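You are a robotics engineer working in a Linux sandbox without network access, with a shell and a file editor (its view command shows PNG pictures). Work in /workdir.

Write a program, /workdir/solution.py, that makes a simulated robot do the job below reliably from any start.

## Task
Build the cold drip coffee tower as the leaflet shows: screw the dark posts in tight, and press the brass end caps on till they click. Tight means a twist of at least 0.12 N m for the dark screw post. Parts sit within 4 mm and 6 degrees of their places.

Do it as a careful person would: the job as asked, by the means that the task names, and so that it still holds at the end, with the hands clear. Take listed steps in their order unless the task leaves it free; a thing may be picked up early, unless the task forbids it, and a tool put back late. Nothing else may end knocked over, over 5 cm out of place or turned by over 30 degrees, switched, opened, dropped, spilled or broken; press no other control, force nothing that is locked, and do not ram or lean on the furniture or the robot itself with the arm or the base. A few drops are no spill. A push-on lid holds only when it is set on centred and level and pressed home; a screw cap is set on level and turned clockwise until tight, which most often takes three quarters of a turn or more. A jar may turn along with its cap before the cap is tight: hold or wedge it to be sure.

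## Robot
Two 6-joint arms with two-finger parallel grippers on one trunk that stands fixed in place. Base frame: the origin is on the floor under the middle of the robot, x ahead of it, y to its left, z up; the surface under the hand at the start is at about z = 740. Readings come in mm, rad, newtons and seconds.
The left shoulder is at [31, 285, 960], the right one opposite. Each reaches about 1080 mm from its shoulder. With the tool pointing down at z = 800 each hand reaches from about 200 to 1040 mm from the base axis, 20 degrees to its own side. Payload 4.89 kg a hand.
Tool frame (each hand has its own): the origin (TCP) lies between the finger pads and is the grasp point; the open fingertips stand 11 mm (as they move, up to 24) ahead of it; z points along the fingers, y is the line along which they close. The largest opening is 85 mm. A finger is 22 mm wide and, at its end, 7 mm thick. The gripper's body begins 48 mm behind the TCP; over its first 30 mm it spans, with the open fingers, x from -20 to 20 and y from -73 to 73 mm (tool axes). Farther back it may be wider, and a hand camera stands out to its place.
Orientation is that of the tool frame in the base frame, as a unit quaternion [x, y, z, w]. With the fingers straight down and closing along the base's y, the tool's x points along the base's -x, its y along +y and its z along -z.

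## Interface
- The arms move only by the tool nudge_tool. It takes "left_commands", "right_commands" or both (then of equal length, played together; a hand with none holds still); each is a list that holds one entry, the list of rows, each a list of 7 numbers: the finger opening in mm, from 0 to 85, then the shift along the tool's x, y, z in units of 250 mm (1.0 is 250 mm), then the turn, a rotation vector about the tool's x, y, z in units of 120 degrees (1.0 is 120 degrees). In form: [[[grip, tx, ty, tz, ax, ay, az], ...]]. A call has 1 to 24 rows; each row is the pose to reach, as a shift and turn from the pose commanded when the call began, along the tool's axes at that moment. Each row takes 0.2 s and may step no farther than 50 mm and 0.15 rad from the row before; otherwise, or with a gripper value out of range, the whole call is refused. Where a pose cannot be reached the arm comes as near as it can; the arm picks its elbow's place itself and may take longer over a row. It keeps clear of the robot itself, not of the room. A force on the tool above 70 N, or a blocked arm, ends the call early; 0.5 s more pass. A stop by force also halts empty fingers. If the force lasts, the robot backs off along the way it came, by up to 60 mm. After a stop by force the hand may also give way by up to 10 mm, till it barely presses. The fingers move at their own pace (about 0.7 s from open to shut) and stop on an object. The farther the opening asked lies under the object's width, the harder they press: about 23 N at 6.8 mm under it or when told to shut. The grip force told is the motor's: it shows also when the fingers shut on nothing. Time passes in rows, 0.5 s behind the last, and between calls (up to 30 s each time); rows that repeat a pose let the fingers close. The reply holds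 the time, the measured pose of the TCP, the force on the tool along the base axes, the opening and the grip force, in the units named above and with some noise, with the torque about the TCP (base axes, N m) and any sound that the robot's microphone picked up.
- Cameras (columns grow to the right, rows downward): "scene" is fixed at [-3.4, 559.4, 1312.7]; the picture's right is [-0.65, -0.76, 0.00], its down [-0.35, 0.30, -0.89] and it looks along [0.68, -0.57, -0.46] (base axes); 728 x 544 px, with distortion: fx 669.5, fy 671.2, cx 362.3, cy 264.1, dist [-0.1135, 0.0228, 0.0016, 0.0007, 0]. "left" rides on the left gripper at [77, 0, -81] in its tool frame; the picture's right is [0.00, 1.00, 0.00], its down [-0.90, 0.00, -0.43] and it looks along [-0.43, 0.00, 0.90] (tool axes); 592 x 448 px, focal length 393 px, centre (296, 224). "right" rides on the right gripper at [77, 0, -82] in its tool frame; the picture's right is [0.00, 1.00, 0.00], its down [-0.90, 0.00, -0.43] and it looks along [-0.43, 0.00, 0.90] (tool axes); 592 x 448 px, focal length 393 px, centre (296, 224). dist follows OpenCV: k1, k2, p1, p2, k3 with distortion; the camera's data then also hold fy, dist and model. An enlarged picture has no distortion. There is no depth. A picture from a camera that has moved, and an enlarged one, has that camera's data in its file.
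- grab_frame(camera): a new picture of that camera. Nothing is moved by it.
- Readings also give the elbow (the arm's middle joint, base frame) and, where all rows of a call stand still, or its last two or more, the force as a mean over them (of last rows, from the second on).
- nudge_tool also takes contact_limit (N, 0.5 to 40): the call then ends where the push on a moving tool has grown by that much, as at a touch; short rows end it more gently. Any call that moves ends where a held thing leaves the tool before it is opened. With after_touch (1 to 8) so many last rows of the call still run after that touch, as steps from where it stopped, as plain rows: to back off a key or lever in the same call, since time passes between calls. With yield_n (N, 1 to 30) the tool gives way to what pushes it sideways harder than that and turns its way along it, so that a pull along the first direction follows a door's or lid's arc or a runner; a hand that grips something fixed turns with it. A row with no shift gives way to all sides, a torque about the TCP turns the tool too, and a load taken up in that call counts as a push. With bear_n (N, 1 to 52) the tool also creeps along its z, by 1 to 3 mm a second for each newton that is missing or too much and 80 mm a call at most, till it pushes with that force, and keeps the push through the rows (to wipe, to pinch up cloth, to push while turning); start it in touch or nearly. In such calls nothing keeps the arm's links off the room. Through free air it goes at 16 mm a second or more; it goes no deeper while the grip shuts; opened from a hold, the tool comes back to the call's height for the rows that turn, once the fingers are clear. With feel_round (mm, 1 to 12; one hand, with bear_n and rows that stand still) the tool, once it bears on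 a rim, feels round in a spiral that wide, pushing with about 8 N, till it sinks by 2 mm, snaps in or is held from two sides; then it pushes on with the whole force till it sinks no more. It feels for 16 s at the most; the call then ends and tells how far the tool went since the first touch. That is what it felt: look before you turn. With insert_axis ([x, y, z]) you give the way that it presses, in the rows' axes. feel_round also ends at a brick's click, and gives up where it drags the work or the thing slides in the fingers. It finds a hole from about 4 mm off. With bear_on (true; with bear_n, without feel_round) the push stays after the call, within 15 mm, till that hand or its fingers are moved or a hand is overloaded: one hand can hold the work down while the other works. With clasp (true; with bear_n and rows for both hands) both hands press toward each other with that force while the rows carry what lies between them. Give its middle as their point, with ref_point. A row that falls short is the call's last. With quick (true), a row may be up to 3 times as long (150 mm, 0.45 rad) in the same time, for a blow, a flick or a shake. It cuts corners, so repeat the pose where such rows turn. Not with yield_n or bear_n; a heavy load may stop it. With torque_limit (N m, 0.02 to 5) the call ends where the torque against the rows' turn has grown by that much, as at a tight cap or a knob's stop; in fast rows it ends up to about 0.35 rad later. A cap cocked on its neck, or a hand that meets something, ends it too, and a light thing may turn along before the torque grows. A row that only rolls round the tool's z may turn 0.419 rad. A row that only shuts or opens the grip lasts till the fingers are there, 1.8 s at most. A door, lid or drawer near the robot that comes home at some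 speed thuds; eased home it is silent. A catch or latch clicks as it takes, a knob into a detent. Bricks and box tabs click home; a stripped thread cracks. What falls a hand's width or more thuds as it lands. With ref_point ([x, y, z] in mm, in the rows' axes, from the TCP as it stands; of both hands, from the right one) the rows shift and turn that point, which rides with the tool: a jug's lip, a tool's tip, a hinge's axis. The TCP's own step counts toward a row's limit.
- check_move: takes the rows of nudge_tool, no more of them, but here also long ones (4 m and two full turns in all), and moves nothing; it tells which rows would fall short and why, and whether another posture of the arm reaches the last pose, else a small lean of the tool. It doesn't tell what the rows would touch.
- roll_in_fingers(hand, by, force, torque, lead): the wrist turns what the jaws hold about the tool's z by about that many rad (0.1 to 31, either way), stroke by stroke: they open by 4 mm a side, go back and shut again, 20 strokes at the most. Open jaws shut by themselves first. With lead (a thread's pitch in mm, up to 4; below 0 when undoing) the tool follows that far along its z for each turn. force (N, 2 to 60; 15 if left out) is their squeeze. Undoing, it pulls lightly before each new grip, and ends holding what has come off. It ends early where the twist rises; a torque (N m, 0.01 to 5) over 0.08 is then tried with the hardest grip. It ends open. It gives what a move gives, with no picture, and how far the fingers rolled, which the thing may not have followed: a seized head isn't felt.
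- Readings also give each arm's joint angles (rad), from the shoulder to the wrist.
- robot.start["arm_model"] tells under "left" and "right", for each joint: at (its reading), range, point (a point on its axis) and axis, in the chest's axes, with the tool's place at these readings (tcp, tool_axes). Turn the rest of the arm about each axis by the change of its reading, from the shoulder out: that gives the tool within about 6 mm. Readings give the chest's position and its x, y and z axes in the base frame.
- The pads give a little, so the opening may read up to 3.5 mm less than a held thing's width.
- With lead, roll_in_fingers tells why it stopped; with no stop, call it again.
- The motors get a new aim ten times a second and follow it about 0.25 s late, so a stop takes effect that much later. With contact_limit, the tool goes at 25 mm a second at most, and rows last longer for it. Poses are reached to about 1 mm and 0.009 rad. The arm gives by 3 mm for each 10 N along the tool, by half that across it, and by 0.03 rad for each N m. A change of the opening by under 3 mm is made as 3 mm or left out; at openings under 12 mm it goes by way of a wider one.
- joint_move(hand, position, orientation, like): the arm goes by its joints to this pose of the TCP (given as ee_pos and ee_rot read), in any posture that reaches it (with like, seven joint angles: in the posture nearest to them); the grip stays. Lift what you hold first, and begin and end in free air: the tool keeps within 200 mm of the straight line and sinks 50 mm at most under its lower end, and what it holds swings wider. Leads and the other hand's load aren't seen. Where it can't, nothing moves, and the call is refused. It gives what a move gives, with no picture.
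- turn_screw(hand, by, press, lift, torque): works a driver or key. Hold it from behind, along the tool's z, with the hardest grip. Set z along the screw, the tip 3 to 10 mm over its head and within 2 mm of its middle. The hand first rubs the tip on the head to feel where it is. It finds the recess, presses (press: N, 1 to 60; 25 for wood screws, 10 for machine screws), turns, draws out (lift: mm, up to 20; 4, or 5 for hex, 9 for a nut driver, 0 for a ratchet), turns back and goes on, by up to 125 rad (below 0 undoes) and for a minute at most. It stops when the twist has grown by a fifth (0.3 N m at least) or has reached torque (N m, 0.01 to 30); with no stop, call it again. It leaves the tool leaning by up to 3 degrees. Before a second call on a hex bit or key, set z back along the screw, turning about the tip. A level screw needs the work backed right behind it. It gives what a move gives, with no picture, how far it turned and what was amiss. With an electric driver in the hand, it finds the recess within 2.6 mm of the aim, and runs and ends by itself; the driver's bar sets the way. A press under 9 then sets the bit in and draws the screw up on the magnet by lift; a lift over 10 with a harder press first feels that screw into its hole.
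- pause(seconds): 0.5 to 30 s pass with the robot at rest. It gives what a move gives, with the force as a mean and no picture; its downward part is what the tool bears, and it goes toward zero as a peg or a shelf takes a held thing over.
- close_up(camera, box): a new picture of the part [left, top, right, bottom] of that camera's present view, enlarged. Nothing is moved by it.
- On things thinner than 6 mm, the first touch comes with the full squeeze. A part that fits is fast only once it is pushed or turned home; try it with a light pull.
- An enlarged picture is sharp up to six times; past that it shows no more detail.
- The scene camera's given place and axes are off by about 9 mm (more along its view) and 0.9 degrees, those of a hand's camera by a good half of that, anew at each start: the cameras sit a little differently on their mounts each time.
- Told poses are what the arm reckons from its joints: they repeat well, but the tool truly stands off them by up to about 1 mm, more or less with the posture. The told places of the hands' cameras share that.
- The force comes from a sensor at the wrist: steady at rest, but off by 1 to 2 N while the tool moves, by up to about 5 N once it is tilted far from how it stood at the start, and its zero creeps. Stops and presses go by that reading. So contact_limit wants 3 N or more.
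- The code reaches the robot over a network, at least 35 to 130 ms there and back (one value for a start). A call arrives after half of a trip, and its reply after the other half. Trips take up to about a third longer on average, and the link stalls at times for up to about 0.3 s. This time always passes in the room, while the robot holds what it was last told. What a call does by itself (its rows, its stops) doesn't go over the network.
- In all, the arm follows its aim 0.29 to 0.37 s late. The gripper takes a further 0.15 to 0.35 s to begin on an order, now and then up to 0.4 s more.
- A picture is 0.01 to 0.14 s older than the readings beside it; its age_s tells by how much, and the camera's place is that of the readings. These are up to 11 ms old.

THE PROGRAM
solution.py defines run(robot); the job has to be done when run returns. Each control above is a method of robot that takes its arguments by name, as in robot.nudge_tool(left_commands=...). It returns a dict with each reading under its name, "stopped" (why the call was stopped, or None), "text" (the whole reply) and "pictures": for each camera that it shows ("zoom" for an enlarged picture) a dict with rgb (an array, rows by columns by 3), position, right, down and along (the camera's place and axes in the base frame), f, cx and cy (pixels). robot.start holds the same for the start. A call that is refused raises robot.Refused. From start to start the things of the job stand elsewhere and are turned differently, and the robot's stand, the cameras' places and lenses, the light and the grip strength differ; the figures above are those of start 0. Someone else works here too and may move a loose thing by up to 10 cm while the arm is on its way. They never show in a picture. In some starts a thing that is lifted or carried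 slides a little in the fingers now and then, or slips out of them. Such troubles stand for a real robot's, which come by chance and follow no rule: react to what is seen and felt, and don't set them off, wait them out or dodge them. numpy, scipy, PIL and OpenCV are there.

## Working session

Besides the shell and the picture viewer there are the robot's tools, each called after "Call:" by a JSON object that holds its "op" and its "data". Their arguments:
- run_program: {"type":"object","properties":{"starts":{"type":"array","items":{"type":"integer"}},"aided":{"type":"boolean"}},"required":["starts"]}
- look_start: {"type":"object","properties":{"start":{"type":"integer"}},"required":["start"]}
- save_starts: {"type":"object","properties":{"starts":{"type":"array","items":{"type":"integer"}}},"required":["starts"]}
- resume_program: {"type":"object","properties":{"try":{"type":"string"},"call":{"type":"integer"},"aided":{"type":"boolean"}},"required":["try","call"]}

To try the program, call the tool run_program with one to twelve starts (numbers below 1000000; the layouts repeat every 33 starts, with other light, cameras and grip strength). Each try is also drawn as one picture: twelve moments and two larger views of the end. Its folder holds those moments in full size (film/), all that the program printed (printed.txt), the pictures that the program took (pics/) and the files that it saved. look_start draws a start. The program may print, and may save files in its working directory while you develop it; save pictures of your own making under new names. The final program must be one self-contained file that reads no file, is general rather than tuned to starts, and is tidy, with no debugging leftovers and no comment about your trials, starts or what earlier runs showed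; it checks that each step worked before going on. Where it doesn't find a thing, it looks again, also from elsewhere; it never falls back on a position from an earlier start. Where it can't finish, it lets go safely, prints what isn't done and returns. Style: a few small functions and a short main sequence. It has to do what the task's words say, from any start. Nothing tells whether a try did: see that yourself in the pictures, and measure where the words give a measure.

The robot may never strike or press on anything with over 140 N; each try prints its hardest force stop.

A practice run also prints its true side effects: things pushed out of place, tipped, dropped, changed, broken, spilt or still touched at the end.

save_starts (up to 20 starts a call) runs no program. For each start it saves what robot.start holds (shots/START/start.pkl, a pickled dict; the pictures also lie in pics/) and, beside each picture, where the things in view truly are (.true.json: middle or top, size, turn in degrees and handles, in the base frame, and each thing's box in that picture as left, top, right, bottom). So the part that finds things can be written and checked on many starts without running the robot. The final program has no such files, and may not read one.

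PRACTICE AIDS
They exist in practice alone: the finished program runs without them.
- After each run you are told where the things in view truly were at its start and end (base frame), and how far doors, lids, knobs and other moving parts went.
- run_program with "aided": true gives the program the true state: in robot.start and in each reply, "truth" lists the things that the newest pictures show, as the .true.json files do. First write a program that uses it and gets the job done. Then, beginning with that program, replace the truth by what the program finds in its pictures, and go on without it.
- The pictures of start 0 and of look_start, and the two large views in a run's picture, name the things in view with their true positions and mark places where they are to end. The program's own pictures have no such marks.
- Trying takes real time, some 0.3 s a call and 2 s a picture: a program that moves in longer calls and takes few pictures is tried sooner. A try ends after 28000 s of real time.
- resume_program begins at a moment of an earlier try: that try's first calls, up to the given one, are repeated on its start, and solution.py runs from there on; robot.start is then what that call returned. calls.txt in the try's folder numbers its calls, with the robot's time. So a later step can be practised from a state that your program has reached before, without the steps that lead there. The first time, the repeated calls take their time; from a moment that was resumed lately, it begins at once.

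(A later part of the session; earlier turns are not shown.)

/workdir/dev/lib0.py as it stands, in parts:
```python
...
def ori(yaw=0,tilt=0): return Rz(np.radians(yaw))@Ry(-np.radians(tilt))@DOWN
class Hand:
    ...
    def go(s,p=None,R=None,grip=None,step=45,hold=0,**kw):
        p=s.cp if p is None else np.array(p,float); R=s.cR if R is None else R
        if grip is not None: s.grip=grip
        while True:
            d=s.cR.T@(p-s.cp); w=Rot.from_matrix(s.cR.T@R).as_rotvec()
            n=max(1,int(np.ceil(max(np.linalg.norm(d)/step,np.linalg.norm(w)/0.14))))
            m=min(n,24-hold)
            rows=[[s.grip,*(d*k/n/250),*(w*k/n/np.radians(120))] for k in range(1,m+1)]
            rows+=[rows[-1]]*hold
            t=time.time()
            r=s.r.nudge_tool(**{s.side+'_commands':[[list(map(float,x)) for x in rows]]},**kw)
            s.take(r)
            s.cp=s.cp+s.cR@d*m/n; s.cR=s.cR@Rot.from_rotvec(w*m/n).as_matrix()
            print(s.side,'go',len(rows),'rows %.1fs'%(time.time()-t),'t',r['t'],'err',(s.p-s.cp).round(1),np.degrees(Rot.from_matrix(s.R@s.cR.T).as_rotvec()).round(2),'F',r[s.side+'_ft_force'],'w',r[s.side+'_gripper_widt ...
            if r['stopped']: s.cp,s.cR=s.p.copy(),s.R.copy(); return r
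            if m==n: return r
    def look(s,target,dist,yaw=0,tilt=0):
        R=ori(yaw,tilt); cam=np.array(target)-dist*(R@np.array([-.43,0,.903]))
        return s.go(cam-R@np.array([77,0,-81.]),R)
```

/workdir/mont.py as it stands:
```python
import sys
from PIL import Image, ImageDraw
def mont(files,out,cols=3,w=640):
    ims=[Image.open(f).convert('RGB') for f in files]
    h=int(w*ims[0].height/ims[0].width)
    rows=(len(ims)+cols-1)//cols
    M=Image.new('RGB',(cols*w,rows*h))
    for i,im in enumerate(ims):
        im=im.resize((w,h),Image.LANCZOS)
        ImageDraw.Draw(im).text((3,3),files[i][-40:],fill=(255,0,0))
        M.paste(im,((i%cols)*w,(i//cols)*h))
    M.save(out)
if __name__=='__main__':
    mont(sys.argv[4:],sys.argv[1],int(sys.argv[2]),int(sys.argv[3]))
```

Call:
{"op": "run_program", "data": {"starts": [3]}}

```text
start 3: the program ran to its end; ended at 6 s after 10 calls; force stops 0; side effects: none; picture: runs/004_start3/film.png
truly, at the start (base frame, mm): drip tower base middle [829.0, -83.0, 750.0], turned -164.0 degrees; pale long post middle [893.0, 277.0, 838.0], turned -81.0 degrees; pale long post middle [901.0, 222.0, 838.0], turned -81.0 degrees; pale long post middle [910.0, 167.0, 838.0], turned -81.0 degrees; pale long post middle [919.0, 111.0, 838.0], turned -81.0 degrees; tower plate middle [638.0, 57.0, 759.0], turned -88.0 degrees; tower plate middle [647.0, -342.0, 759.0], turned -113.0 degrees; coffee carafe middle [835.0, -576.0, 778.0], turned 154.0 degrees; glass funnel middle [943.0, 12.0, 783.0], turned -169.0 degrees; coffee basket middle [829.0, -479.0, 775.0], turned 80.0 degrees; drip screen middle [715.0, -558.0, 751.0], turned -63.0 degrees; water globe middle [846.0, -368.0, 811.0],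 turned -119.0 degrees; globe lid middle [621.0, -509.0, 757.0], turned -69.0 degrees; dark screw post middle [833.0, 268.0, 821.0], turned -81.0 degrees; brass end cap middle [571.0, 268.0, 752.0], turned -100.0 degrees; dark screw post middle [842.0, 213.0, 821.0], turned -81.0 degrees
truly, at the end (base frame, mm): drip tower base middle [829.0, -83.0, 750.0], turned -164.0 degrees; pale long post middle [893.0, 277.0, 838.0], turned -81.0 degrees; pale long post middle [901.0, 222.0, 838.0], turned -81.0 degrees; pale long post middle [910.0, 167.0, 838.0], turned -81.0 degrees; pale long post middle [919.0, 111.0, 838.0], turned -81.0 degrees; tower plate middle [638.0, 57.0, 759.0], turned -88.0 degrees; tower plate middle [647.0, -342.0, 759.0], turned -113.0 degrees; coffee carafe middle [835.0, -576.0, 778.0], turned 154.0 degrees; glass funnel middle [943.0, 12.0, 783.0], turned -169.0 degrees; coffee basket middle [829.0, -479.0, 775.0], turned 80.0 degrees; drip screen middle [715.0, -558.0, 751.0], turned -63.0 degrees; water globe middle [846.0, -368.0, 811.0], turned -119.0 degrees; globe lid middle [621.0, -509.0, 757.0], turned -69.0 degrees; dark screw post middle [833.0, 268.0, 821.0], turned -81.0 degrees; brass end cap middle [571.0, 268.0, 752.0], turned -100.0 degrees; dark screw post middle [842.0, 213.0, 821.0], turned -81.0 degrees
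/workdir/runs/004_start3
left go 4 rows 0.6s t 1.6 err [-0.3 -0.2 -0.2] [-0.23 -0.23  0.  ] F [0.2, 0.0, 0.5] w 85.2 0.0 None
t: 1.6
left_ee_pos: [499.7, 399.8, 1099.8]
left_ee_rot: [0.0, 1.0, -0.002, 0.002]
left_ft_force: [0.2, 0.0, 0.5]
left_wrist_torque: [0.0, 0.04, -0.02]
left_gripper_width: 85.2
left_grip_force: 0.0
left_joint angles: [-0.265, -0.169, 0.0, 1.834, 1.667, 1.567, -0.267]
left_elbow: [-6.9, 393.9, 1378.9]
right_ee_pos: [563.7, -291.7, 993.5]
right_ee_rot: [0.0, 1.0, 0.0, 0.0]
right_ft_force: [-0.1, 0.4, 0.4]
right_wrist_torque: [-0.04, 0.0, 0.02]
right_gripper_width: 85.2
right_grip_force: 0.1
right_joint angles: [-0.012, 0.093, 0.0, 1.866, 1.957, 1.571, -0.012]
right_elbow: [99.0, -413.0, 1383.1]
left joints allow a turn about the tool's z of: [2.793, -3.316]
chest position: [-0.1, 0.1, 960.0]
chest axes: [[1.0, 0.0001, 0.0001], [-0.0001, 1.0, -0.0001], [-0.0001, 0.0001, 1.0]]
dict_keys(['stopped', 'text', 't', 'left_ee_pos', 'left_ee_rot', 'left_ft_force', 'left_wrist_torque', 'left_gripper_width', 'left_grip_force', 'left_joint angles', 'left_elbow', 'right_ee_pos', 'right_ee_rot', 'right_ft_force', 'right_wrist_torque', 'right_gripper_width', 'right_grip_force', 'right_joint angles', 'right_elbow', "left joints allow a turn about the tool's z of", 'chest position', 'chest axes', 'pictures']) dict_keys([])
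right go 4 rows 0.6s t 3.2 err [0.1 0.1 0.1] [0.   0.34 0.  ] F [-0.1, -0.3, 0.7] w 85.2 0.1 None
0.594019889831543 taken dict_keys(['stopped', 'text', 'taken', 'pictures'])
0.535496711730957 1.95 times; it has an f, cx and cy of its own
right go 5 rows 0.6s t 5.3 err [ 0.2  0.8 -0.1] [0.   0.45 0.  ] F [0.3, -1.3, 1.3] w 85.2 0.1 None
```

```bash
cd /workdir; ls runs/004_start3/pics/*.png; cat runs/004_start3/calls.txt; python3 mont.py /tmp/a.png 3 592 runs/004_start3/pics/00[1-9]*.png runs/004_start3/pics/01*.png 2>&1 | tail -1;  python3 mont.py /tmp/a.png 3 592 $(ls runs/004_start3/pics/*.png | tail -6)
```

```text
runs/004_start3/pics/000_left.png
runs/004_start3/pics/000_right.png
runs/004_start3/pics/000_scene.png
runs/004_start3/pics/003_right.png
runs/004_start3/pics/004_zoom.png
runs/004_start3/pics/007_right.png
runs/004_start3/pics/008_zoom.png
runs/004_start3/pics/009_zoom.png
runs/004_start3/pics/010_zoom.png
runs/004_start3/pics/011_zoom.png
1 1.6 s nudge_tool
2 3.2 s nudge_tool
3 3.3 s grab_frame
4 3.5 s close_up
5 5.3 s nudge_tool
6 5.4 s grab_frame
7 5.5 s close_up
8 5.7 s close_up
9 5.8 s close_up
10 6.0 s close_up
```

View /tmp/a.png

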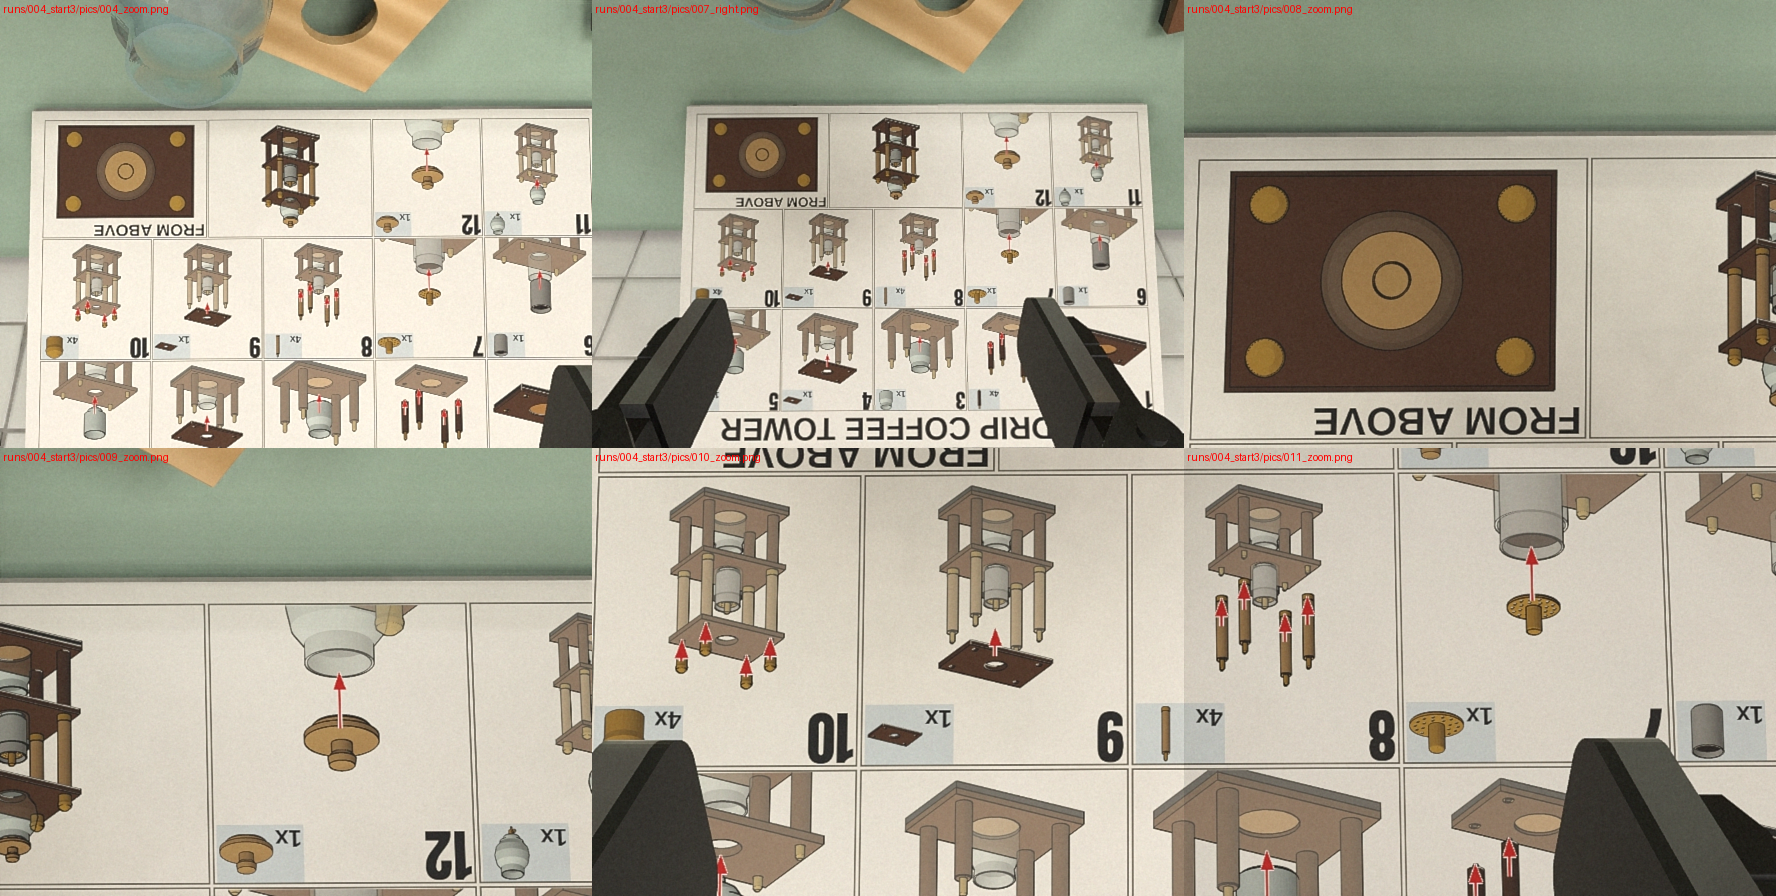

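```bash
cd /workdir; cat > solution.py <<'E'
import sys,os; sys.path.insert(0,'/workdir/dev')
exec(open('/workdir/dev/lib0.py').read())
def zoom(h,P,size):
    cam=h.p+h.R@np.array([77,0,-81.]); 
    r=np.array([0,1,0]);d=np.array([-.9028,0,-.43]);a=np.array([-.43,0,.9028])
    v=h.R.T@(np.array(P)-cam); z=v@a; u=296+392.6*(v@r)/z; w=224+392.6*(v@d)/z; s=392.6*size/z/2
    return h.r.close_up(camera=h.side,box=[int(max(0,u-s*1.32)),int(max(0,w-s)),int(min(592,u+s*1.32)),int(min(448,w+s))])
def run(robot):
    L,R=Hand(robot,'left'),Hand(robot,'right')
    L.go([500,400,1100],ori())
    for P,size,d,yaw in [((816,-182,783),110,280,15),((836,-344,803),150,280,0),((650,-509,778),100,280,-20),((641,-222,775),90,280,20),((517,-400,752),50,260,0),((542,-489,757),65,260,-10),((540,-270,759),170,300,10),((569,-48,755),170,320,30)]:
        R.go(R.cp*[1,1,0]+[0,0,1000]); 
        R.look(P,d,yaw,48); zoom(R,P,size)
        R.go(R.cp*[1,1,0]+[0,0,1000]); 
        R.look(P,d,yaw,-20); zoom(R,P,size)
    R.go([500,-400,1100],ori())
    for P,size,d,yaw in [((624,200,752),45,260,-20),((754,188,830),190,320,-15),((754,188,875),60,280,-15),((814,160,770),70,320,-45)]:
        L.go(L.cp*[1,1,0]+[0,0,1000]); 
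        L.look(P,d,yaw,48); zoom(L,P,size)
        L.go(L.cp*[1,1,0]+[0,0,1050]); 
        L.look(P,d+50,yaw,-20); zoom(L,P,size)
E
```

```text
(no output)
```

Call:
{"op": "run_program", "data": {"starts": [4]}}

```text
start 4: the program ran to its end; ended at 106 s after 74 calls; force stops 0; side effects: none; picture: runs/005_start4/film.png
truly, at the start (base frame, mm): drip tower base middle [569.0, -48.0, 750.0], turned 116.0 degrees; pale long post middle [817.0, 188.0, 838.0], turned -91.0 degrees; pale long post middle [815.0, 132.0, 838.0], turned -91.0 degrees; pale long post middle [814.0, 76.0, 838.0], turned -91.0 degrees; pale long post middle [812.0, 20.0, 838.0], turned -91.0 degrees; tower plate middle [522.0, 182.0, 759.0], turned -92.0 degrees; tower plate middle [540.0, -270.0, 759.0], turned -90.0 degrees; coffee carafe middle [650.0, -509.0, 778.0], turned -135.0 degrees; glass funnel middle [816.0, -182.0, 783.0], turned 14.0 degrees; coffee basket middle [641.0, -222.0, 775.0], turned 179.0 degrees; drip screen middle [517.0, -400.0, 751.0], turned 12.0 degrees; water globe middle [836.0, -344.0, 803.0], turned 164.0 degrees; globe lid middle [542.0, -489.0, 757.0], turned 146.0 degrees; dark screw post middle [757.0, 189.0, 821.0], turned -91.0 degrees; brass end cap middle [624.0, 200.0, 752.0], turned -126.0 degrees; dark screw post middle [755.0, 133.0, 821.0], turned -91.0 degrees
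truly, at the end (base frame, mm): drip tower base middle [569.0, -48.0, 750.0], turned 116.0 degrees; pale long post middle [817.0, 188.0, 838.0], turned -91.0 degrees; pale long post middle [815.0, 132.0, 838.0], turned -91.0 degrees; pale long post middle [814.0, 76.0, 838.0], turned -91.0 degrees; pale long post middle [812.0, 20.0, 838.0], turned -91.0 degrees; tower plate middle [522.0, 182.0, 759.0], turned -92.0 degrees; tower plate middle [540.0, -270.0, 759.0], turned -90.0 degrees; coffee carafe middle [650.0, -509.0, 778.0], turned -135.0 degrees; glass funnel middle [816.0, -182.0, 783.0], turned 14.0 degrees; coffee basket middle [641.0, -222.0, 775.0], turned 179.0 degrees; drip screen middle [517.0, -400.0, 751.0], turned 12.0 degrees; water globe middle [836.0, -344.0, 803.0], turned 164.0 degrees; globe lid middle [542.0, -489.0, 757.0], turned 146.0 degrees; dark screw post middle [757.0, 189.0, 821.0], turned -91.0 degrees; brass end cap middle [624.0, 200.0, 752.0], turned -126.0 degrees; dark screw post middle [755.0, 133.0, 821.0], turned -91.0 degrees
 go 9 rows 1.3s t 58.3 err [69.1 48.8 -0.7] [-2.96 16.06  4.9 ] F [0.9, 1.2, 0.7] w 85.2 0.0 None
right go 4 rows 0.5s t 60.0 err [111.3  57.7  -6.9] [-2.73 16.23  4.63] F [0.5, 0.7, 0.1] w 85.2 0.0 None
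right go 9 rows 0.7s t 62.5 err [ 87.3  69.3 -58.3] [-2.9  16.11  4.85] F [-1.2, -1.2, 0.1] w 85.2 0.0 None
right go 1 rows 0.3s t 63.6 err [100.3  71.6 -60.4] [-2.79 15.87  4.71] F [-1.5, -1.5, 0.1] w 85.2 0.1 None
right go 9 rows 0.8s t 66.1 err [ 54.8  51.  -15.8] [-2.83 16.06  4.86] F [0.1, 0.2, 0.4] w 85.2 0.0 None
right go 4 rows 0.5s t 67.9 err [ 95.6  59.4 -21.1] [-2.73 16.09  4.9 ] F [-0.1, 0.3, -0.3] w 85.2 0.1 None
right go 9 rows 1.2s t 70.7 err [ 71.5  70.8 -74.5] [-2.63 15.86  4.78] F [-1.1, -1.7, 0.8] w 85.2 0.1 None
right go 9 rows 0.8s t 73.3 err [141.3  73.3 -45.2] [-2.65 15.88  4.6 ] F [-0.6, -0.7, -0.3] w 85.2 0.0 None
left go 3 rows 0.8s t 74.7 err [-0.2  0.6  0.3] [ 0.    0.   -0.11] F [0.8, 0.9, 0.0] w 85.2 0.0 None
left go 7 rows 0.6s t 77.1 err [-0.4 -0.1 -0.1] [-0.05  0.08  0.05] F [0.5, 2.8, 0.4] w 85.2 0.0 None
left go 5 rows 0.5s t 78.9 err [-0.7  0.1  0.5] [-0.2   0.11  0.11] F [1.6, 3.2, -0.5] w 85.2 0.2 None
left go 9 rows 1.2s t 81.5 err [-0.  -0.1  0.4] [-0.02 -0.12  0.11] F [-0.2, -0.7, -0.6] w 85.2 0.1 None
left go 1 rows 0.3s t 82.5 err [-0.3  0.4 -0.1] [-0.04 -0.23  0.11] F [-0.6, -0.5, 0.2] w 85.2 0.0 None
left go 9 rows 0.8s t 85.2 err [-0.7 -0.2 -0. ] [0.01 0.04 0.29] F [1.0, 2.9, 0.6] w 85.2 0.1 None
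left go 3 rows 0.5s t 86.6 err [-1.   0.4  0.1] [0.03 0.14 0.28] F [0.5, 3.6, -0.7] w 85.2 0.1 None
left go 9 rows 0.7s t 89.2 err [-4.2  1.2  0.1] [-0.36 -1.5   0.21] F [-0.4, -0.9, 0.5] w 85.2 0.0 None
left go 3 rows 0.4s t 90.7 err [-2.7  0.9 -1.1] [-0.31 -1.15  0.2 ] F [-0.1, -0.5, -0.2] w 85.2 0.1 None
left go 9 rows 1.1s t 93.2 err [-1.9  0.5 -5.2] [-0.33 -1.42  0.35] F [1.1, 2.1, -0.3] w 85.2 0.1 None
left go 3 rows 0.5s t 94.7 err [-3.5  1.  -5.1] [-0.37 -1.31  0.19] F [0.8, 3.9, -0.2] w 85.2 0.0 None
left go 9 rows 0.9s t 97.5 err [-4.3  2.  -1.2] [-0.24 -1.52  0.19] F [1.1, 0.2, 0.7] w 85.2 0.1 None
left go 3 rows 0.5s t 99.0 err [-2.3  1.  -1.2] [-0.21 -1.41  0.3 ] F [-0.1, -1.0, 0.2] w 85.2 0.1 None
left go 10 rows 1.0s t 101.7 err [ 1.  -0.2 -3.5] [-0.13 -1.47  0.02] F [1.9, 1.8, 0.0] w 85.2 0.1 None
left go 5 rows 0.6s t 103.6 err [-3.3  1.4 -3.7] [-0.32 -1.28  0.01] F [1.4, 1.6, -1.4] w 85.2 0.1 None
left go 9 rows 1.3s t 106.3 err [-9.8  7.3  0.5] [-2.36 -3.48  0.12] F [-0.4, -0.2, 0.2] w 85.2 0.0 None
```

```bash
cd /workdir; head -22 runs/005_start4/printed.txt; python3 mont.py /tmp/a.png 4 480 $(ls runs/005_start4/pics/*zoom.png)
```

```text
left go 5 rows 0.6s t 1.7 err [-0.5  0.1  0.1] [-0.23 -0.23 -0.11] F [-0.2, 0.7, -0.4] w 85.2 0.1 None
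right go 3 rows 0.4s t 3.1 err [ 0.5  0.3 -0.2] [0.   0.11 0.  ] F [0.2, 0.0, 0.2] w 85.2 0.1 None
right go 7 rows 0.7s t 5.2 err [-0.1  0.4 -0. ] [-0.11  0.03 -0.08] F [1.2, 0.8, 1.1] w 85.2 0.2 None
right go 3 rows 0.4s t 6.7 err [ 0.  -0.   0.3] [-0.05  0.03  0.07] F [1.4, 1.1, 0.6] w 85.2 0.1 None
right go 9 rows 0.8s t 9.3 err [-5.5 -1.4  1. ] [ 0.39 -2.32  0.04] F [-0.9, -0.5, -0.3] w 85.2 0.0 None
right go 1 rows 0.4s t 10.3 err [ -7.2  -2.3 -30.8] [ 0.39 -2.32  0.04] F [-1.0, -0.7, -0.1] w 85.2 0.1 None
right go 9 rows 1.4s t 13.2 err [ -3.   -0.7 -37.6] [ 0.47 -2.05  0.08] F [1.9, 1.2, 1.4] w 85.2 0.1 None
right go 3 rows 0.5s t 14.7 err [ -8.   -1.8 -37.9] [ 0.41 -2.16 -0.07] F [1.7, 1.4, 0.6] w 85.2 0.1 None
right go 9 rows 0.9s t 17.4 err [ -6.8  -2.1 -31.6] [ 0.68 -2.39 -0.12] F [-1.1, -0.9, -0.5] w 85.2 0.0 None
right go 1 rows 0.4s t 18.4 err [ -7.5  -2.1 -31.2] [ 0.79 -2.39 -0.14] F [-1.3, -0.5, -0.3] w 85.2 0.0 None
right go 9 rows 0.9s t 21.1 err [ -2.6  -0.7 -44.5] [ 0.33 -2.17  0.01] F [2.6, 1.1, 1.5] w 85.2 0.1 None
right go 4 rows 0.9s t 23.8 err [ -6.8  -2.2 -46.1] [ 0.43 -2.19  0.05] F [2.3, 0.8, 1.1] w 85.2 0.1 None
right go 9 rows 1.5s t 27.3 err [ -6.3  -1.7 -39.3] [ 0.4  -2.31 -0.03] F [-1.2, -0.9, 0.1] w 85.2 0.1 None
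right go 2 rows 0.4s t 28.5 err [ -7.4  -2.2 -39.9] [ 0.38 -2.31 -0.14] F [-1.1, -0.7, -0.8] w 85.2 0.0 None
right go 10 rows 1.2s t 32.2 err [ -1.7  -0.4 -44.8] [ 0.56 -2.43  0.12] F [1.0, 0.7, 0.9] w 85.2 0.1 None
right go 4 rows 0.7s t 34.8 err [ -7.2  -1.5 -45. ] [ 0.56 -2.43  0.12] F [0.8, 1.2, 0.6] w 85.2 0.0 None
right go 9 rows 1.0s t 38.2 err [ -5.8  -1.9 -37.7] [ 0.42 -2.28  0.  ] F [-0.8, -0.6, 0.2] w 85.2 0.1 None
right go 2 rows 0.4s t 39.6 err [ -7.7  -2.5 -37.6] [ 0.44 -2.39  0.01] F [-0.5, -0.7, -0.3] w 85.2 0.0 None
right go 9 rows 0.8s t 41.8 err [72.8 49.2 -0.2] [-2.57 15.91  4.65] F [1.3, 0.6, 0.7] w 85.2 0.1 None
right go 4 rows 0.6s t 43.6 err [119.6  58.8  -7.3] [-2.57 16.02  4.65] F [0.8, 0.5, 0.3] w 85.2 0.1 None
right go 9 rows 1.3s t 46.1 err [ 87.9  65.9 -47.4] [-2.68 16.02  4.68] F [-1.4, -1.6, 0.0] w 85.2 0.0 None
right go 3 rows 0.5s t 47.6 err [113.   71.2 -50.4] [-2.55 15.91  4.77] F [-1.8, -1.7, -0.1] w 85.2 0.1 None
```

View /tmp/a.png

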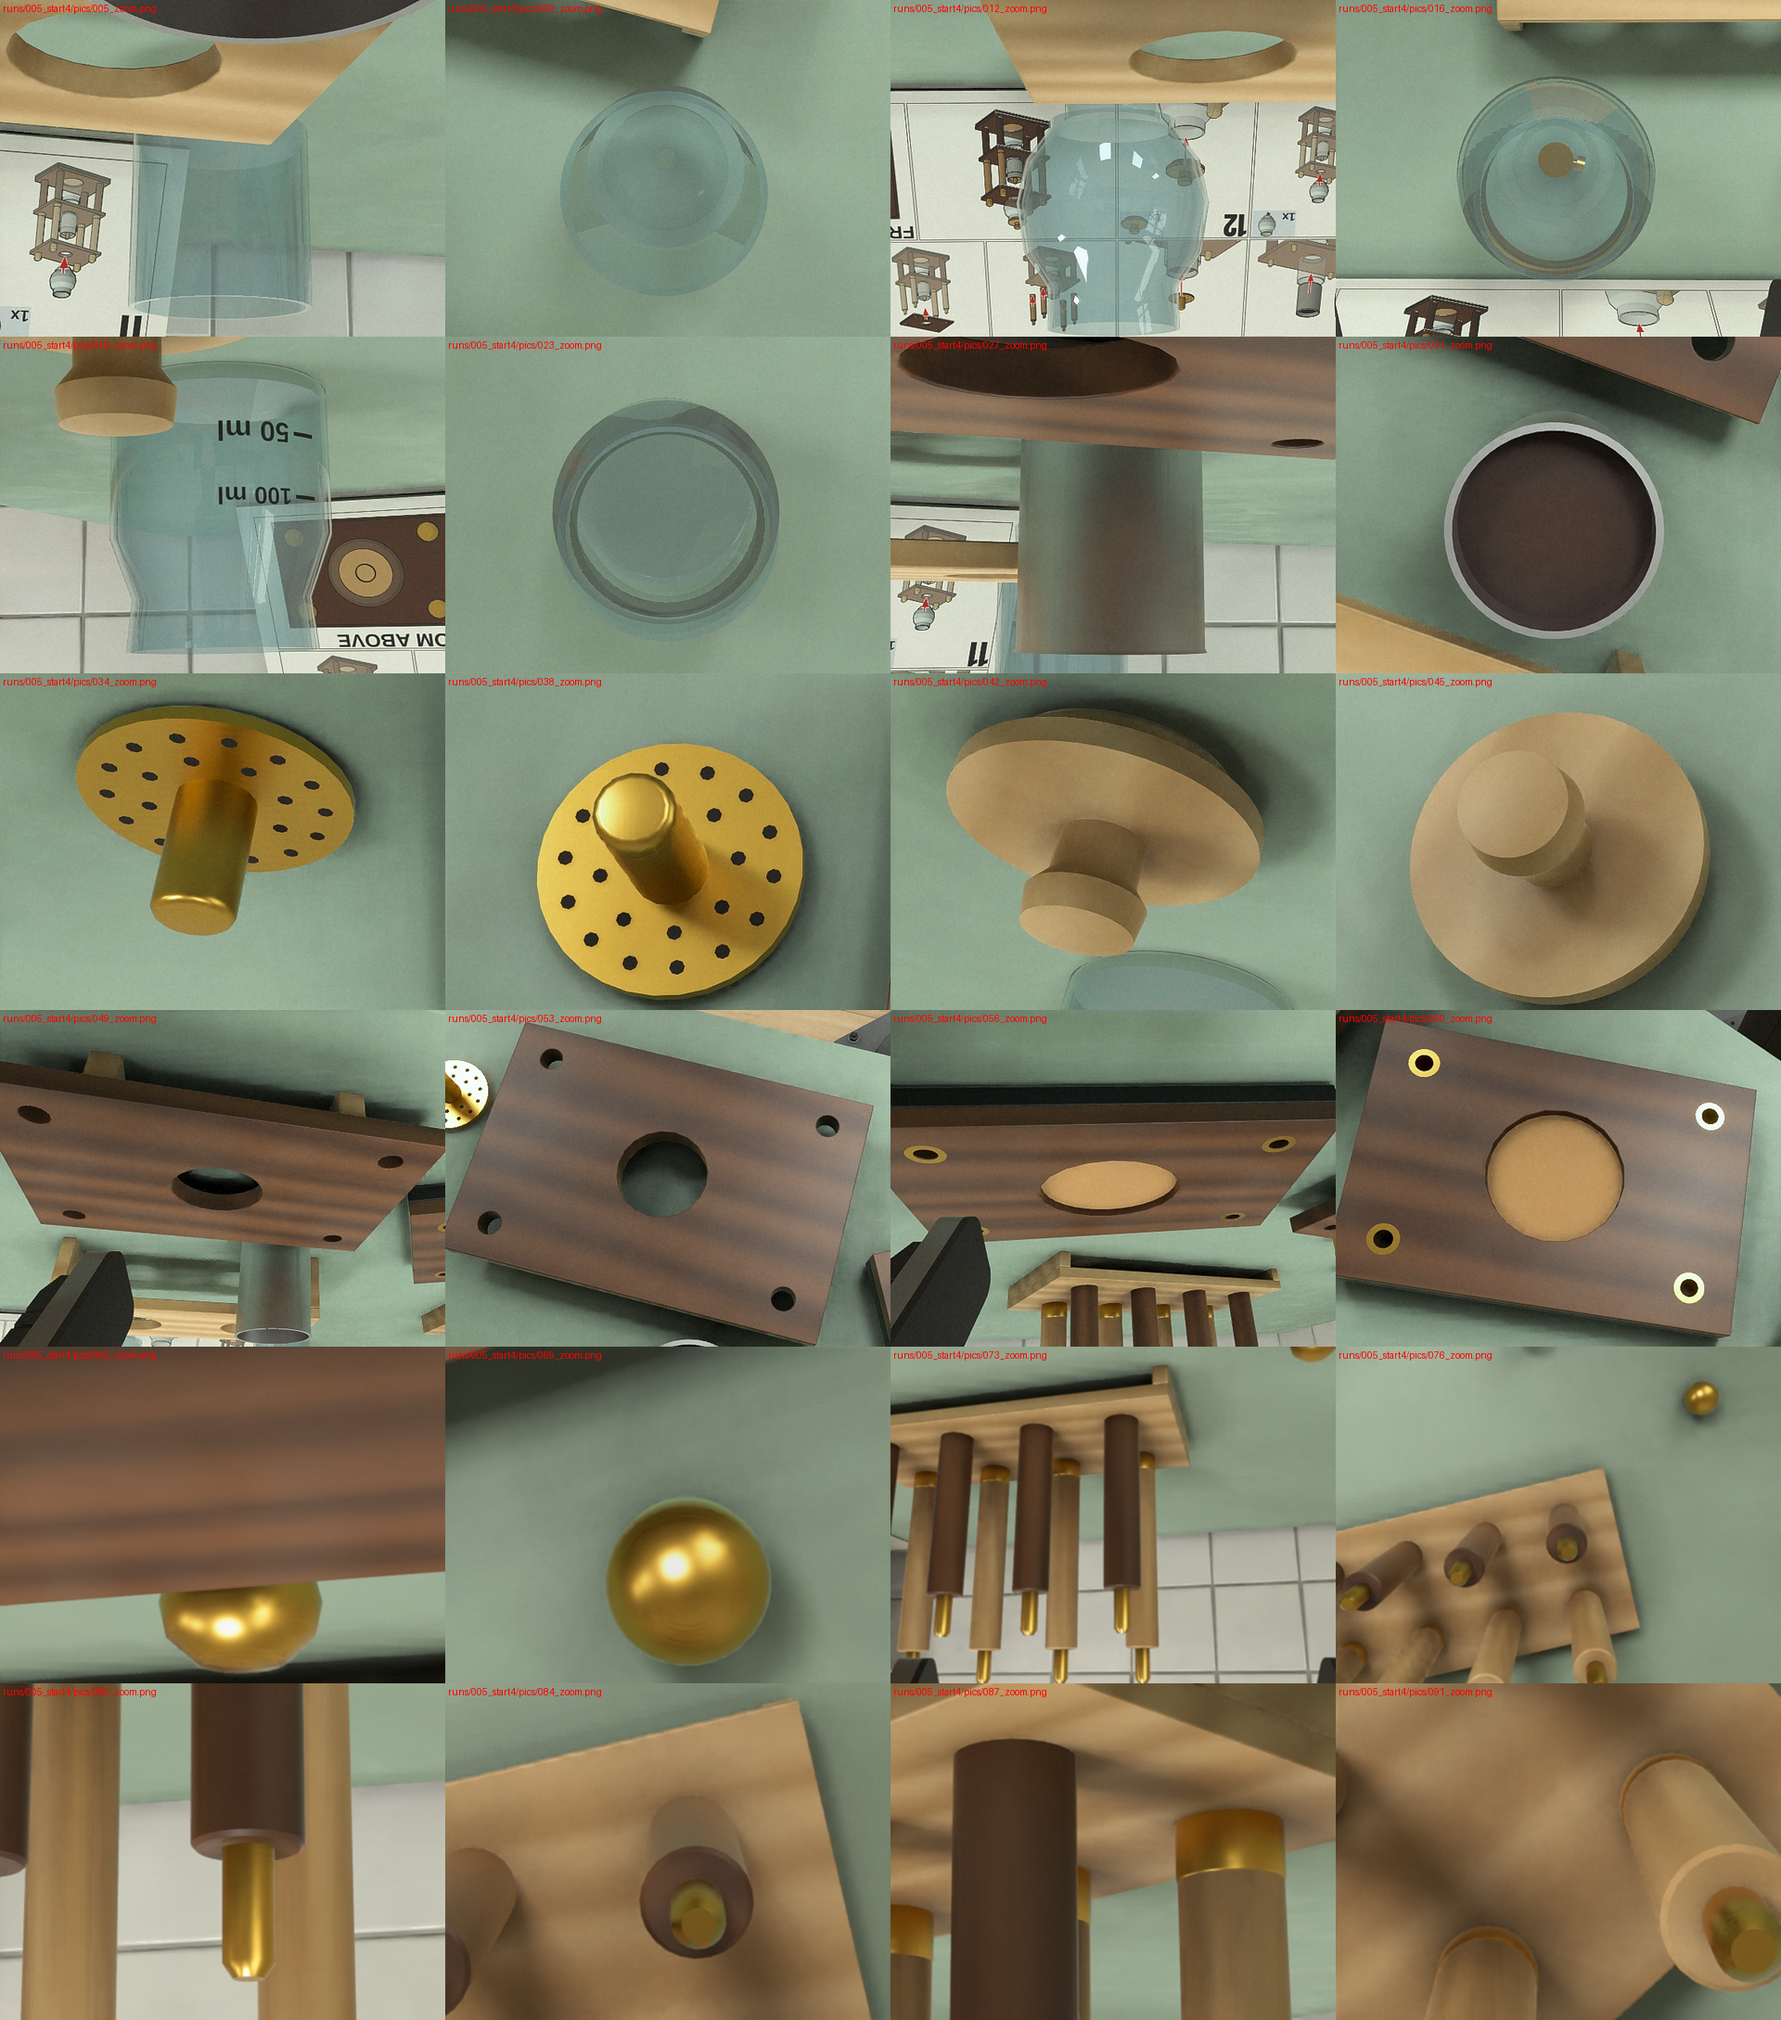

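```bash
cd /workdir; python3 - <<'E'
import re
s=open('dev/lib0.py').read()
s=s.replace("            if r['stopped']: s.cp","            if np.linalg.norm(s.p-s.cp)>3 and not kw: s.cp,s.cR=s.p.copy(),s.R.copy(); print('SHORT',r['text'][-300:]); return r\n            if r['stopped']: s.cp")
s+='''
def zoom(h,P,size):
    cam=h.p+h.R@np.array([77,0,-81.]); 
    r=np.array([0,1,0]);d=np.array([-.9028,0,-.43]);a=np.array([-.43,0,.9028])
    v=h.R.T@(np.array(P)-cam); z=v@a; u=296+392.6*(v@r)/z; w=224+392.6*(v@d)/z; s=392.6*size/z/2
    return h.r.close_up(camera=h.side,box=[int(max(0,u-s*1.32)),int(max(0,w-s)),int(min(592,u+s*1.32)),int(min(448,w+s))])
'''
open('dev/lib0.py','w').write(s)
E
cat > solution.py <<'E'
exec(open('/workdir/dev/lib0.py').read())
def run(robot):
    L,R=Hand(robot,'left'),Hand(robot,'right')
    T=robot.start['truth']
    pl=sorted([t['centre'] for t in T if t['name']=='tower plate'],key=lambda c:c[1])
    base=[t['centre'] for t in T if 'base' in t['name']][0]
    L.go([500,500,1100],ori())
    for h,P in ((R,pl[0]),(L,pl[1])):
        for yaw,tilt,d in [(0,0,330),(80,0,330),(-80,0,330),(0,-22,300),(0,20,400),(150,0,330),(-150,0,330)][:5]:
            h.look(P,d,yaw,tilt); zoom(h,P,230)
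        for yaw,tilt,d in [(0,0,330),(70,0,330),(-70,0,330)]:
            h.look(base,d,yaw,tilt); zoom(h,base,230)
        h.go([500,500*(1 if h is L else -1),1100],ori())
    L.go([600,100,1000],ori(0))
    R.look([600,100,1080],480,90,60); robot.grab_frame(camera='right')
    L.go([600,100,1000],ori(90)); robot.grab_frame(camera='right')
    L.go(grip=22,hold=5); robot.grab_frame(camera='right'); robot.grab_frame(camera='left')
    L.go(grip=0,hold=5); robot.grab_frame(camera='right'); robot.grab_frame(camera='left')
E
```

```text
(no output)
```

Call:
{"op": "run_program", "data": {"starts": [5], "aided": true}}

```text
start 5: the program ran to its end; ended at 72 s after 46 calls; force stops 0; side effects: none; picture: runs/006_start5/film.png
truly, at the start (base frame, mm): drip tower base middle [620.0, -24.0, 750.0], turned -6.0 degrees; pale long post middle [728.0, 307.0, 838.0], turned -70.0 degrees; pale long post middle [747.0, 255.0, 838.0], turned -70.0 degrees; pale long post middle [766.0, 202.0, 838.0], turned -70.0 degrees; pale long post middle [785.0, 149.0, 838.0], turned -70.0 degrees; tower plate middle [538.0, 238.0, 759.0], turned -87.0 degrees; tower plate middle [515.0, -223.0, 759.0], turned -93.0 degrees; coffee carafe middle [718.0, -479.0, 778.0], turned -7.0 degrees; glass funnel middle [477.0, -32.0, 783.0], turned 59.0 degrees; coffee basket middle [800.0, -307.0, 775.0], turned 52.0 degrees; drip screen middle [830.0, -187.0, 751.0], turned -44.0 degrees; water globe middle [690.0, -259.0, 811.0], turned -94.0 degrees; globe lid middle [551.0, -381.0, 757.0], turned -136.0 degrees; dark screw post middle [672.0, 287.0, 821.0], turned -70.0 degrees; brass end cap middle [588.0, 391.0, 752.0], turned -58.0 degrees; dark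 screw post middle [691.0, 234.0, 821.0], turned -70.0 degrees
truly, at the end (base frame, mm): drip tower base middle [620.0, -24.0, 750.0], turned -6.0 degrees; pale long post middle [728.0, 307.0, 838.0], turned -70.0 degrees; pale long post middle [747.0, 255.0, 838.0], turned -70.0 degrees; pale long post middle [766.0, 202.0, 838.0], turned -70.0 degrees; pale long post middle [785.0, 149.0, 838.0], turned -70.0 degrees; tower plate middle [538.0, 238.0, 759.0], turned -87.0 degrees; tower plate middle [515.0, -223.0, 759.0], turned -93.0 degrees; coffee carafe middle [718.0, -479.0, 778.0], turned -7.0 degrees; glass funnel middle [477.0, -32.0, 783.0], turned 59.0 degrees; coffee basket middle [800.0, -307.0, 775.0], turned 52.0 degrees; drip screen middle [830.0, -187.0, 751.0], turned -44.0 degrees; water globe middle [690.0, -259.0, 811.0], turned -94.0 degrees; globe lid middle [551.0, -381.0, 757.0], turned -136.0 degrees; dark screw post middle [672.0, 287.0, 821.0], turned -70.0 degrees; brass end cap middle [588.0, 391.0, 752.0], turned -58.0 degrees; dark screw post middle [691.0, 234.0, 821.0], turned -70.0 degrees
left go 6 rows 0.6s t 1.9 err [-0.5  0.2 -0.4] [-0.23 -0.23  0.11] F [0.0, -0.3, -0.2] w 85.1 0.1 None
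right go 5 rows 0.5s t 3.6 err [-0.2  0.2 -0.5] [ 0.23 -0.11  0.  ] F [0.5, -0.6, -0.5] w 85.1 0.1 None
right go 10 rows 0.9s t 6.3 err [-0.1  0.3 -0.5] [-0.01 -0.16 -0.14] F [-0.2, 0.1, -0.4] w 85.1 0.0 None
right go 20 rows 1.3s t 11.1 err [ 0.2 -0.4 -0.3] [-0.06 -0.25 -0.1 ] F [0.2, -0.2, -0.5] w 85.1 0.0 None
right go 11 rows 0.9s t 14.1 err [ 0.1  0.1 -0.3] [ 0.13 -0.1   0.09] F [-0.1, 0.2, -0.4] w 85.1 0.0 None
right go 6 rows 0.6s t 16.1 err [ 0.   0.  -0.3] [ 0.02 -0.15 -0.11] F [0.9, 0.2, 0.0] w 85.1 0.1 None
right go 7 rows 0.6s t 18.2 err [-0.4  0.9 -0.4] [ 0.    0.11 -0.11] F [0.3, -0.2, 0.0] w 85.1 0.1 None
right go 9 rows 0.7s t 20.8 err [ 0.1 -0.2 -0.2] [0.22 0.29 0.05] F [0.5, 0.3, 0.4] w 85.1 0.0 None
right go 18 rows 1.5s t 25.2 err [ 0.2 -0.3 -0.3] [-0.04 -0.25 -0.21] F [0.1, -1.0, 0.0] w 85.1 0.0 None
right go 13 rows 1.0s t 28.7 err [-0.8 -0.4 -0.3] [0.11 0.   0.11] F [0.7, -0.3, -0.8] w 85.1 0.0 None
left go 7 rows 1.0s t 30.8 err [-0.4 -0.1  0.4] [0.23 0.11 0.11] F [-0.1, 0.2, 0.1] w 85.1 0.0 None
left go 10 rows 0.7s t 33.5 err [-0.4 -0.3 -0.1] [-0.06  0.25  0.18] F [-0.9, -0.3, 0.1] w 85.1 0.0 None
left go 20 rows 1.3s t 38.3 err [0.2 0.5 0.7] [-0.01  0.16 -0.02] F [0.0, -0.5, -0.2] w 85.1 0.1 None
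left go 11 rows 0.8s t 41.3 err [0.1 0.2 0.4] [-0.07  0.26  0.25] F [-0.4, -0.7, 0.1] w 85.1 0.0 None
left go 6 rows 0.7s t 43.3 err [ 0.5  0.3 -0.3] [-0.25 -0.15  0.07] F [0.1, 0.6, -0.6] w 85.1 0.0 None
left go 8 rows 0.9s t 45.8 err [ 0.1 -0.2  0. ] [ 0.23 -0.11  0.11] F [0.0, 0.0, 0.2] w 85.1 0.0 None
left go 9 rows 0.7s t 48.4 err [-0.3 -0.4  0.3] [0.06 0.32 0.05] F [-0.4, 0.1, -0.7] w 85.1 0.0 None
left go 18 rows 1.1s t 52.7 err [ 0.3 -0.3  0.3] [-0.25  0.04 -0.3 ] F [-0.1, -0.1, 0.2] w 85.1 0.1 None
left go 11 rows 1.0s t 55.8 err [-0.1  0.1  0.1] [-0.11  0.    0.11] F [-0.6, 0.1, 0.0] w 85.1 0.1 None
left go 10 rows 1.3s t 59.3 err [0.2 1.3 0.3] [0.   0.11 0.11] F [-0.2, -0.2, -0.2] w 85.1 0.1 None
right go 14 rows 1.2s t 63.0 err [0.2 0.1 0.3] [ 0.09 -0.14 -0.08] F [-0.7, 0.0, -0.1] w 85.1 0.0 None
left go 12 rows 1.2s t 67.0 err [-0.3 -0.4  0.7] [-0.    0.16 -0.16] F [0.1, 0.2, -0.4] w 85.1 0.0 None
left go 6 rows 0.7s t 69.8 err [-0.2 -0.4  0.7] [-0.    0.16 -0.16] F [0.2, 0.0, -0.1] w 22.3 0.1 None
left go 6 rows 0.6s t 72.3 err [-0.2 -0.4  0.7] [-0.    0.16 -0.16] F [-0.1, 0.0, -0.5] w 0.0 33.7 None
```

```bash
cd /workdir; P=runs/006_start5/pics; ls $P/*.png | xargs -n1 basename | tr '\n' ' '; python3 mont.py /tmp/a.png 3 592 $(ls $P/*.png | tail -6)
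```

```text
000_left.png 000_right.png 000_scene.png 003_zoom.png 006_zoom.png 008_zoom.png 011_zoom.png 013_zoom.png 015_zoom.png 018_zoom.png 020_zoom.png 024_zoom.png 026_zoom.png 029_zoom.png 031_zoom.png 033_zoom.png 036_zoom.png 039_zoom.png 041_zoom.png 047_right.png 049_right.png 052_right.png 053_left.png 055_right.png 056_left.png 
```

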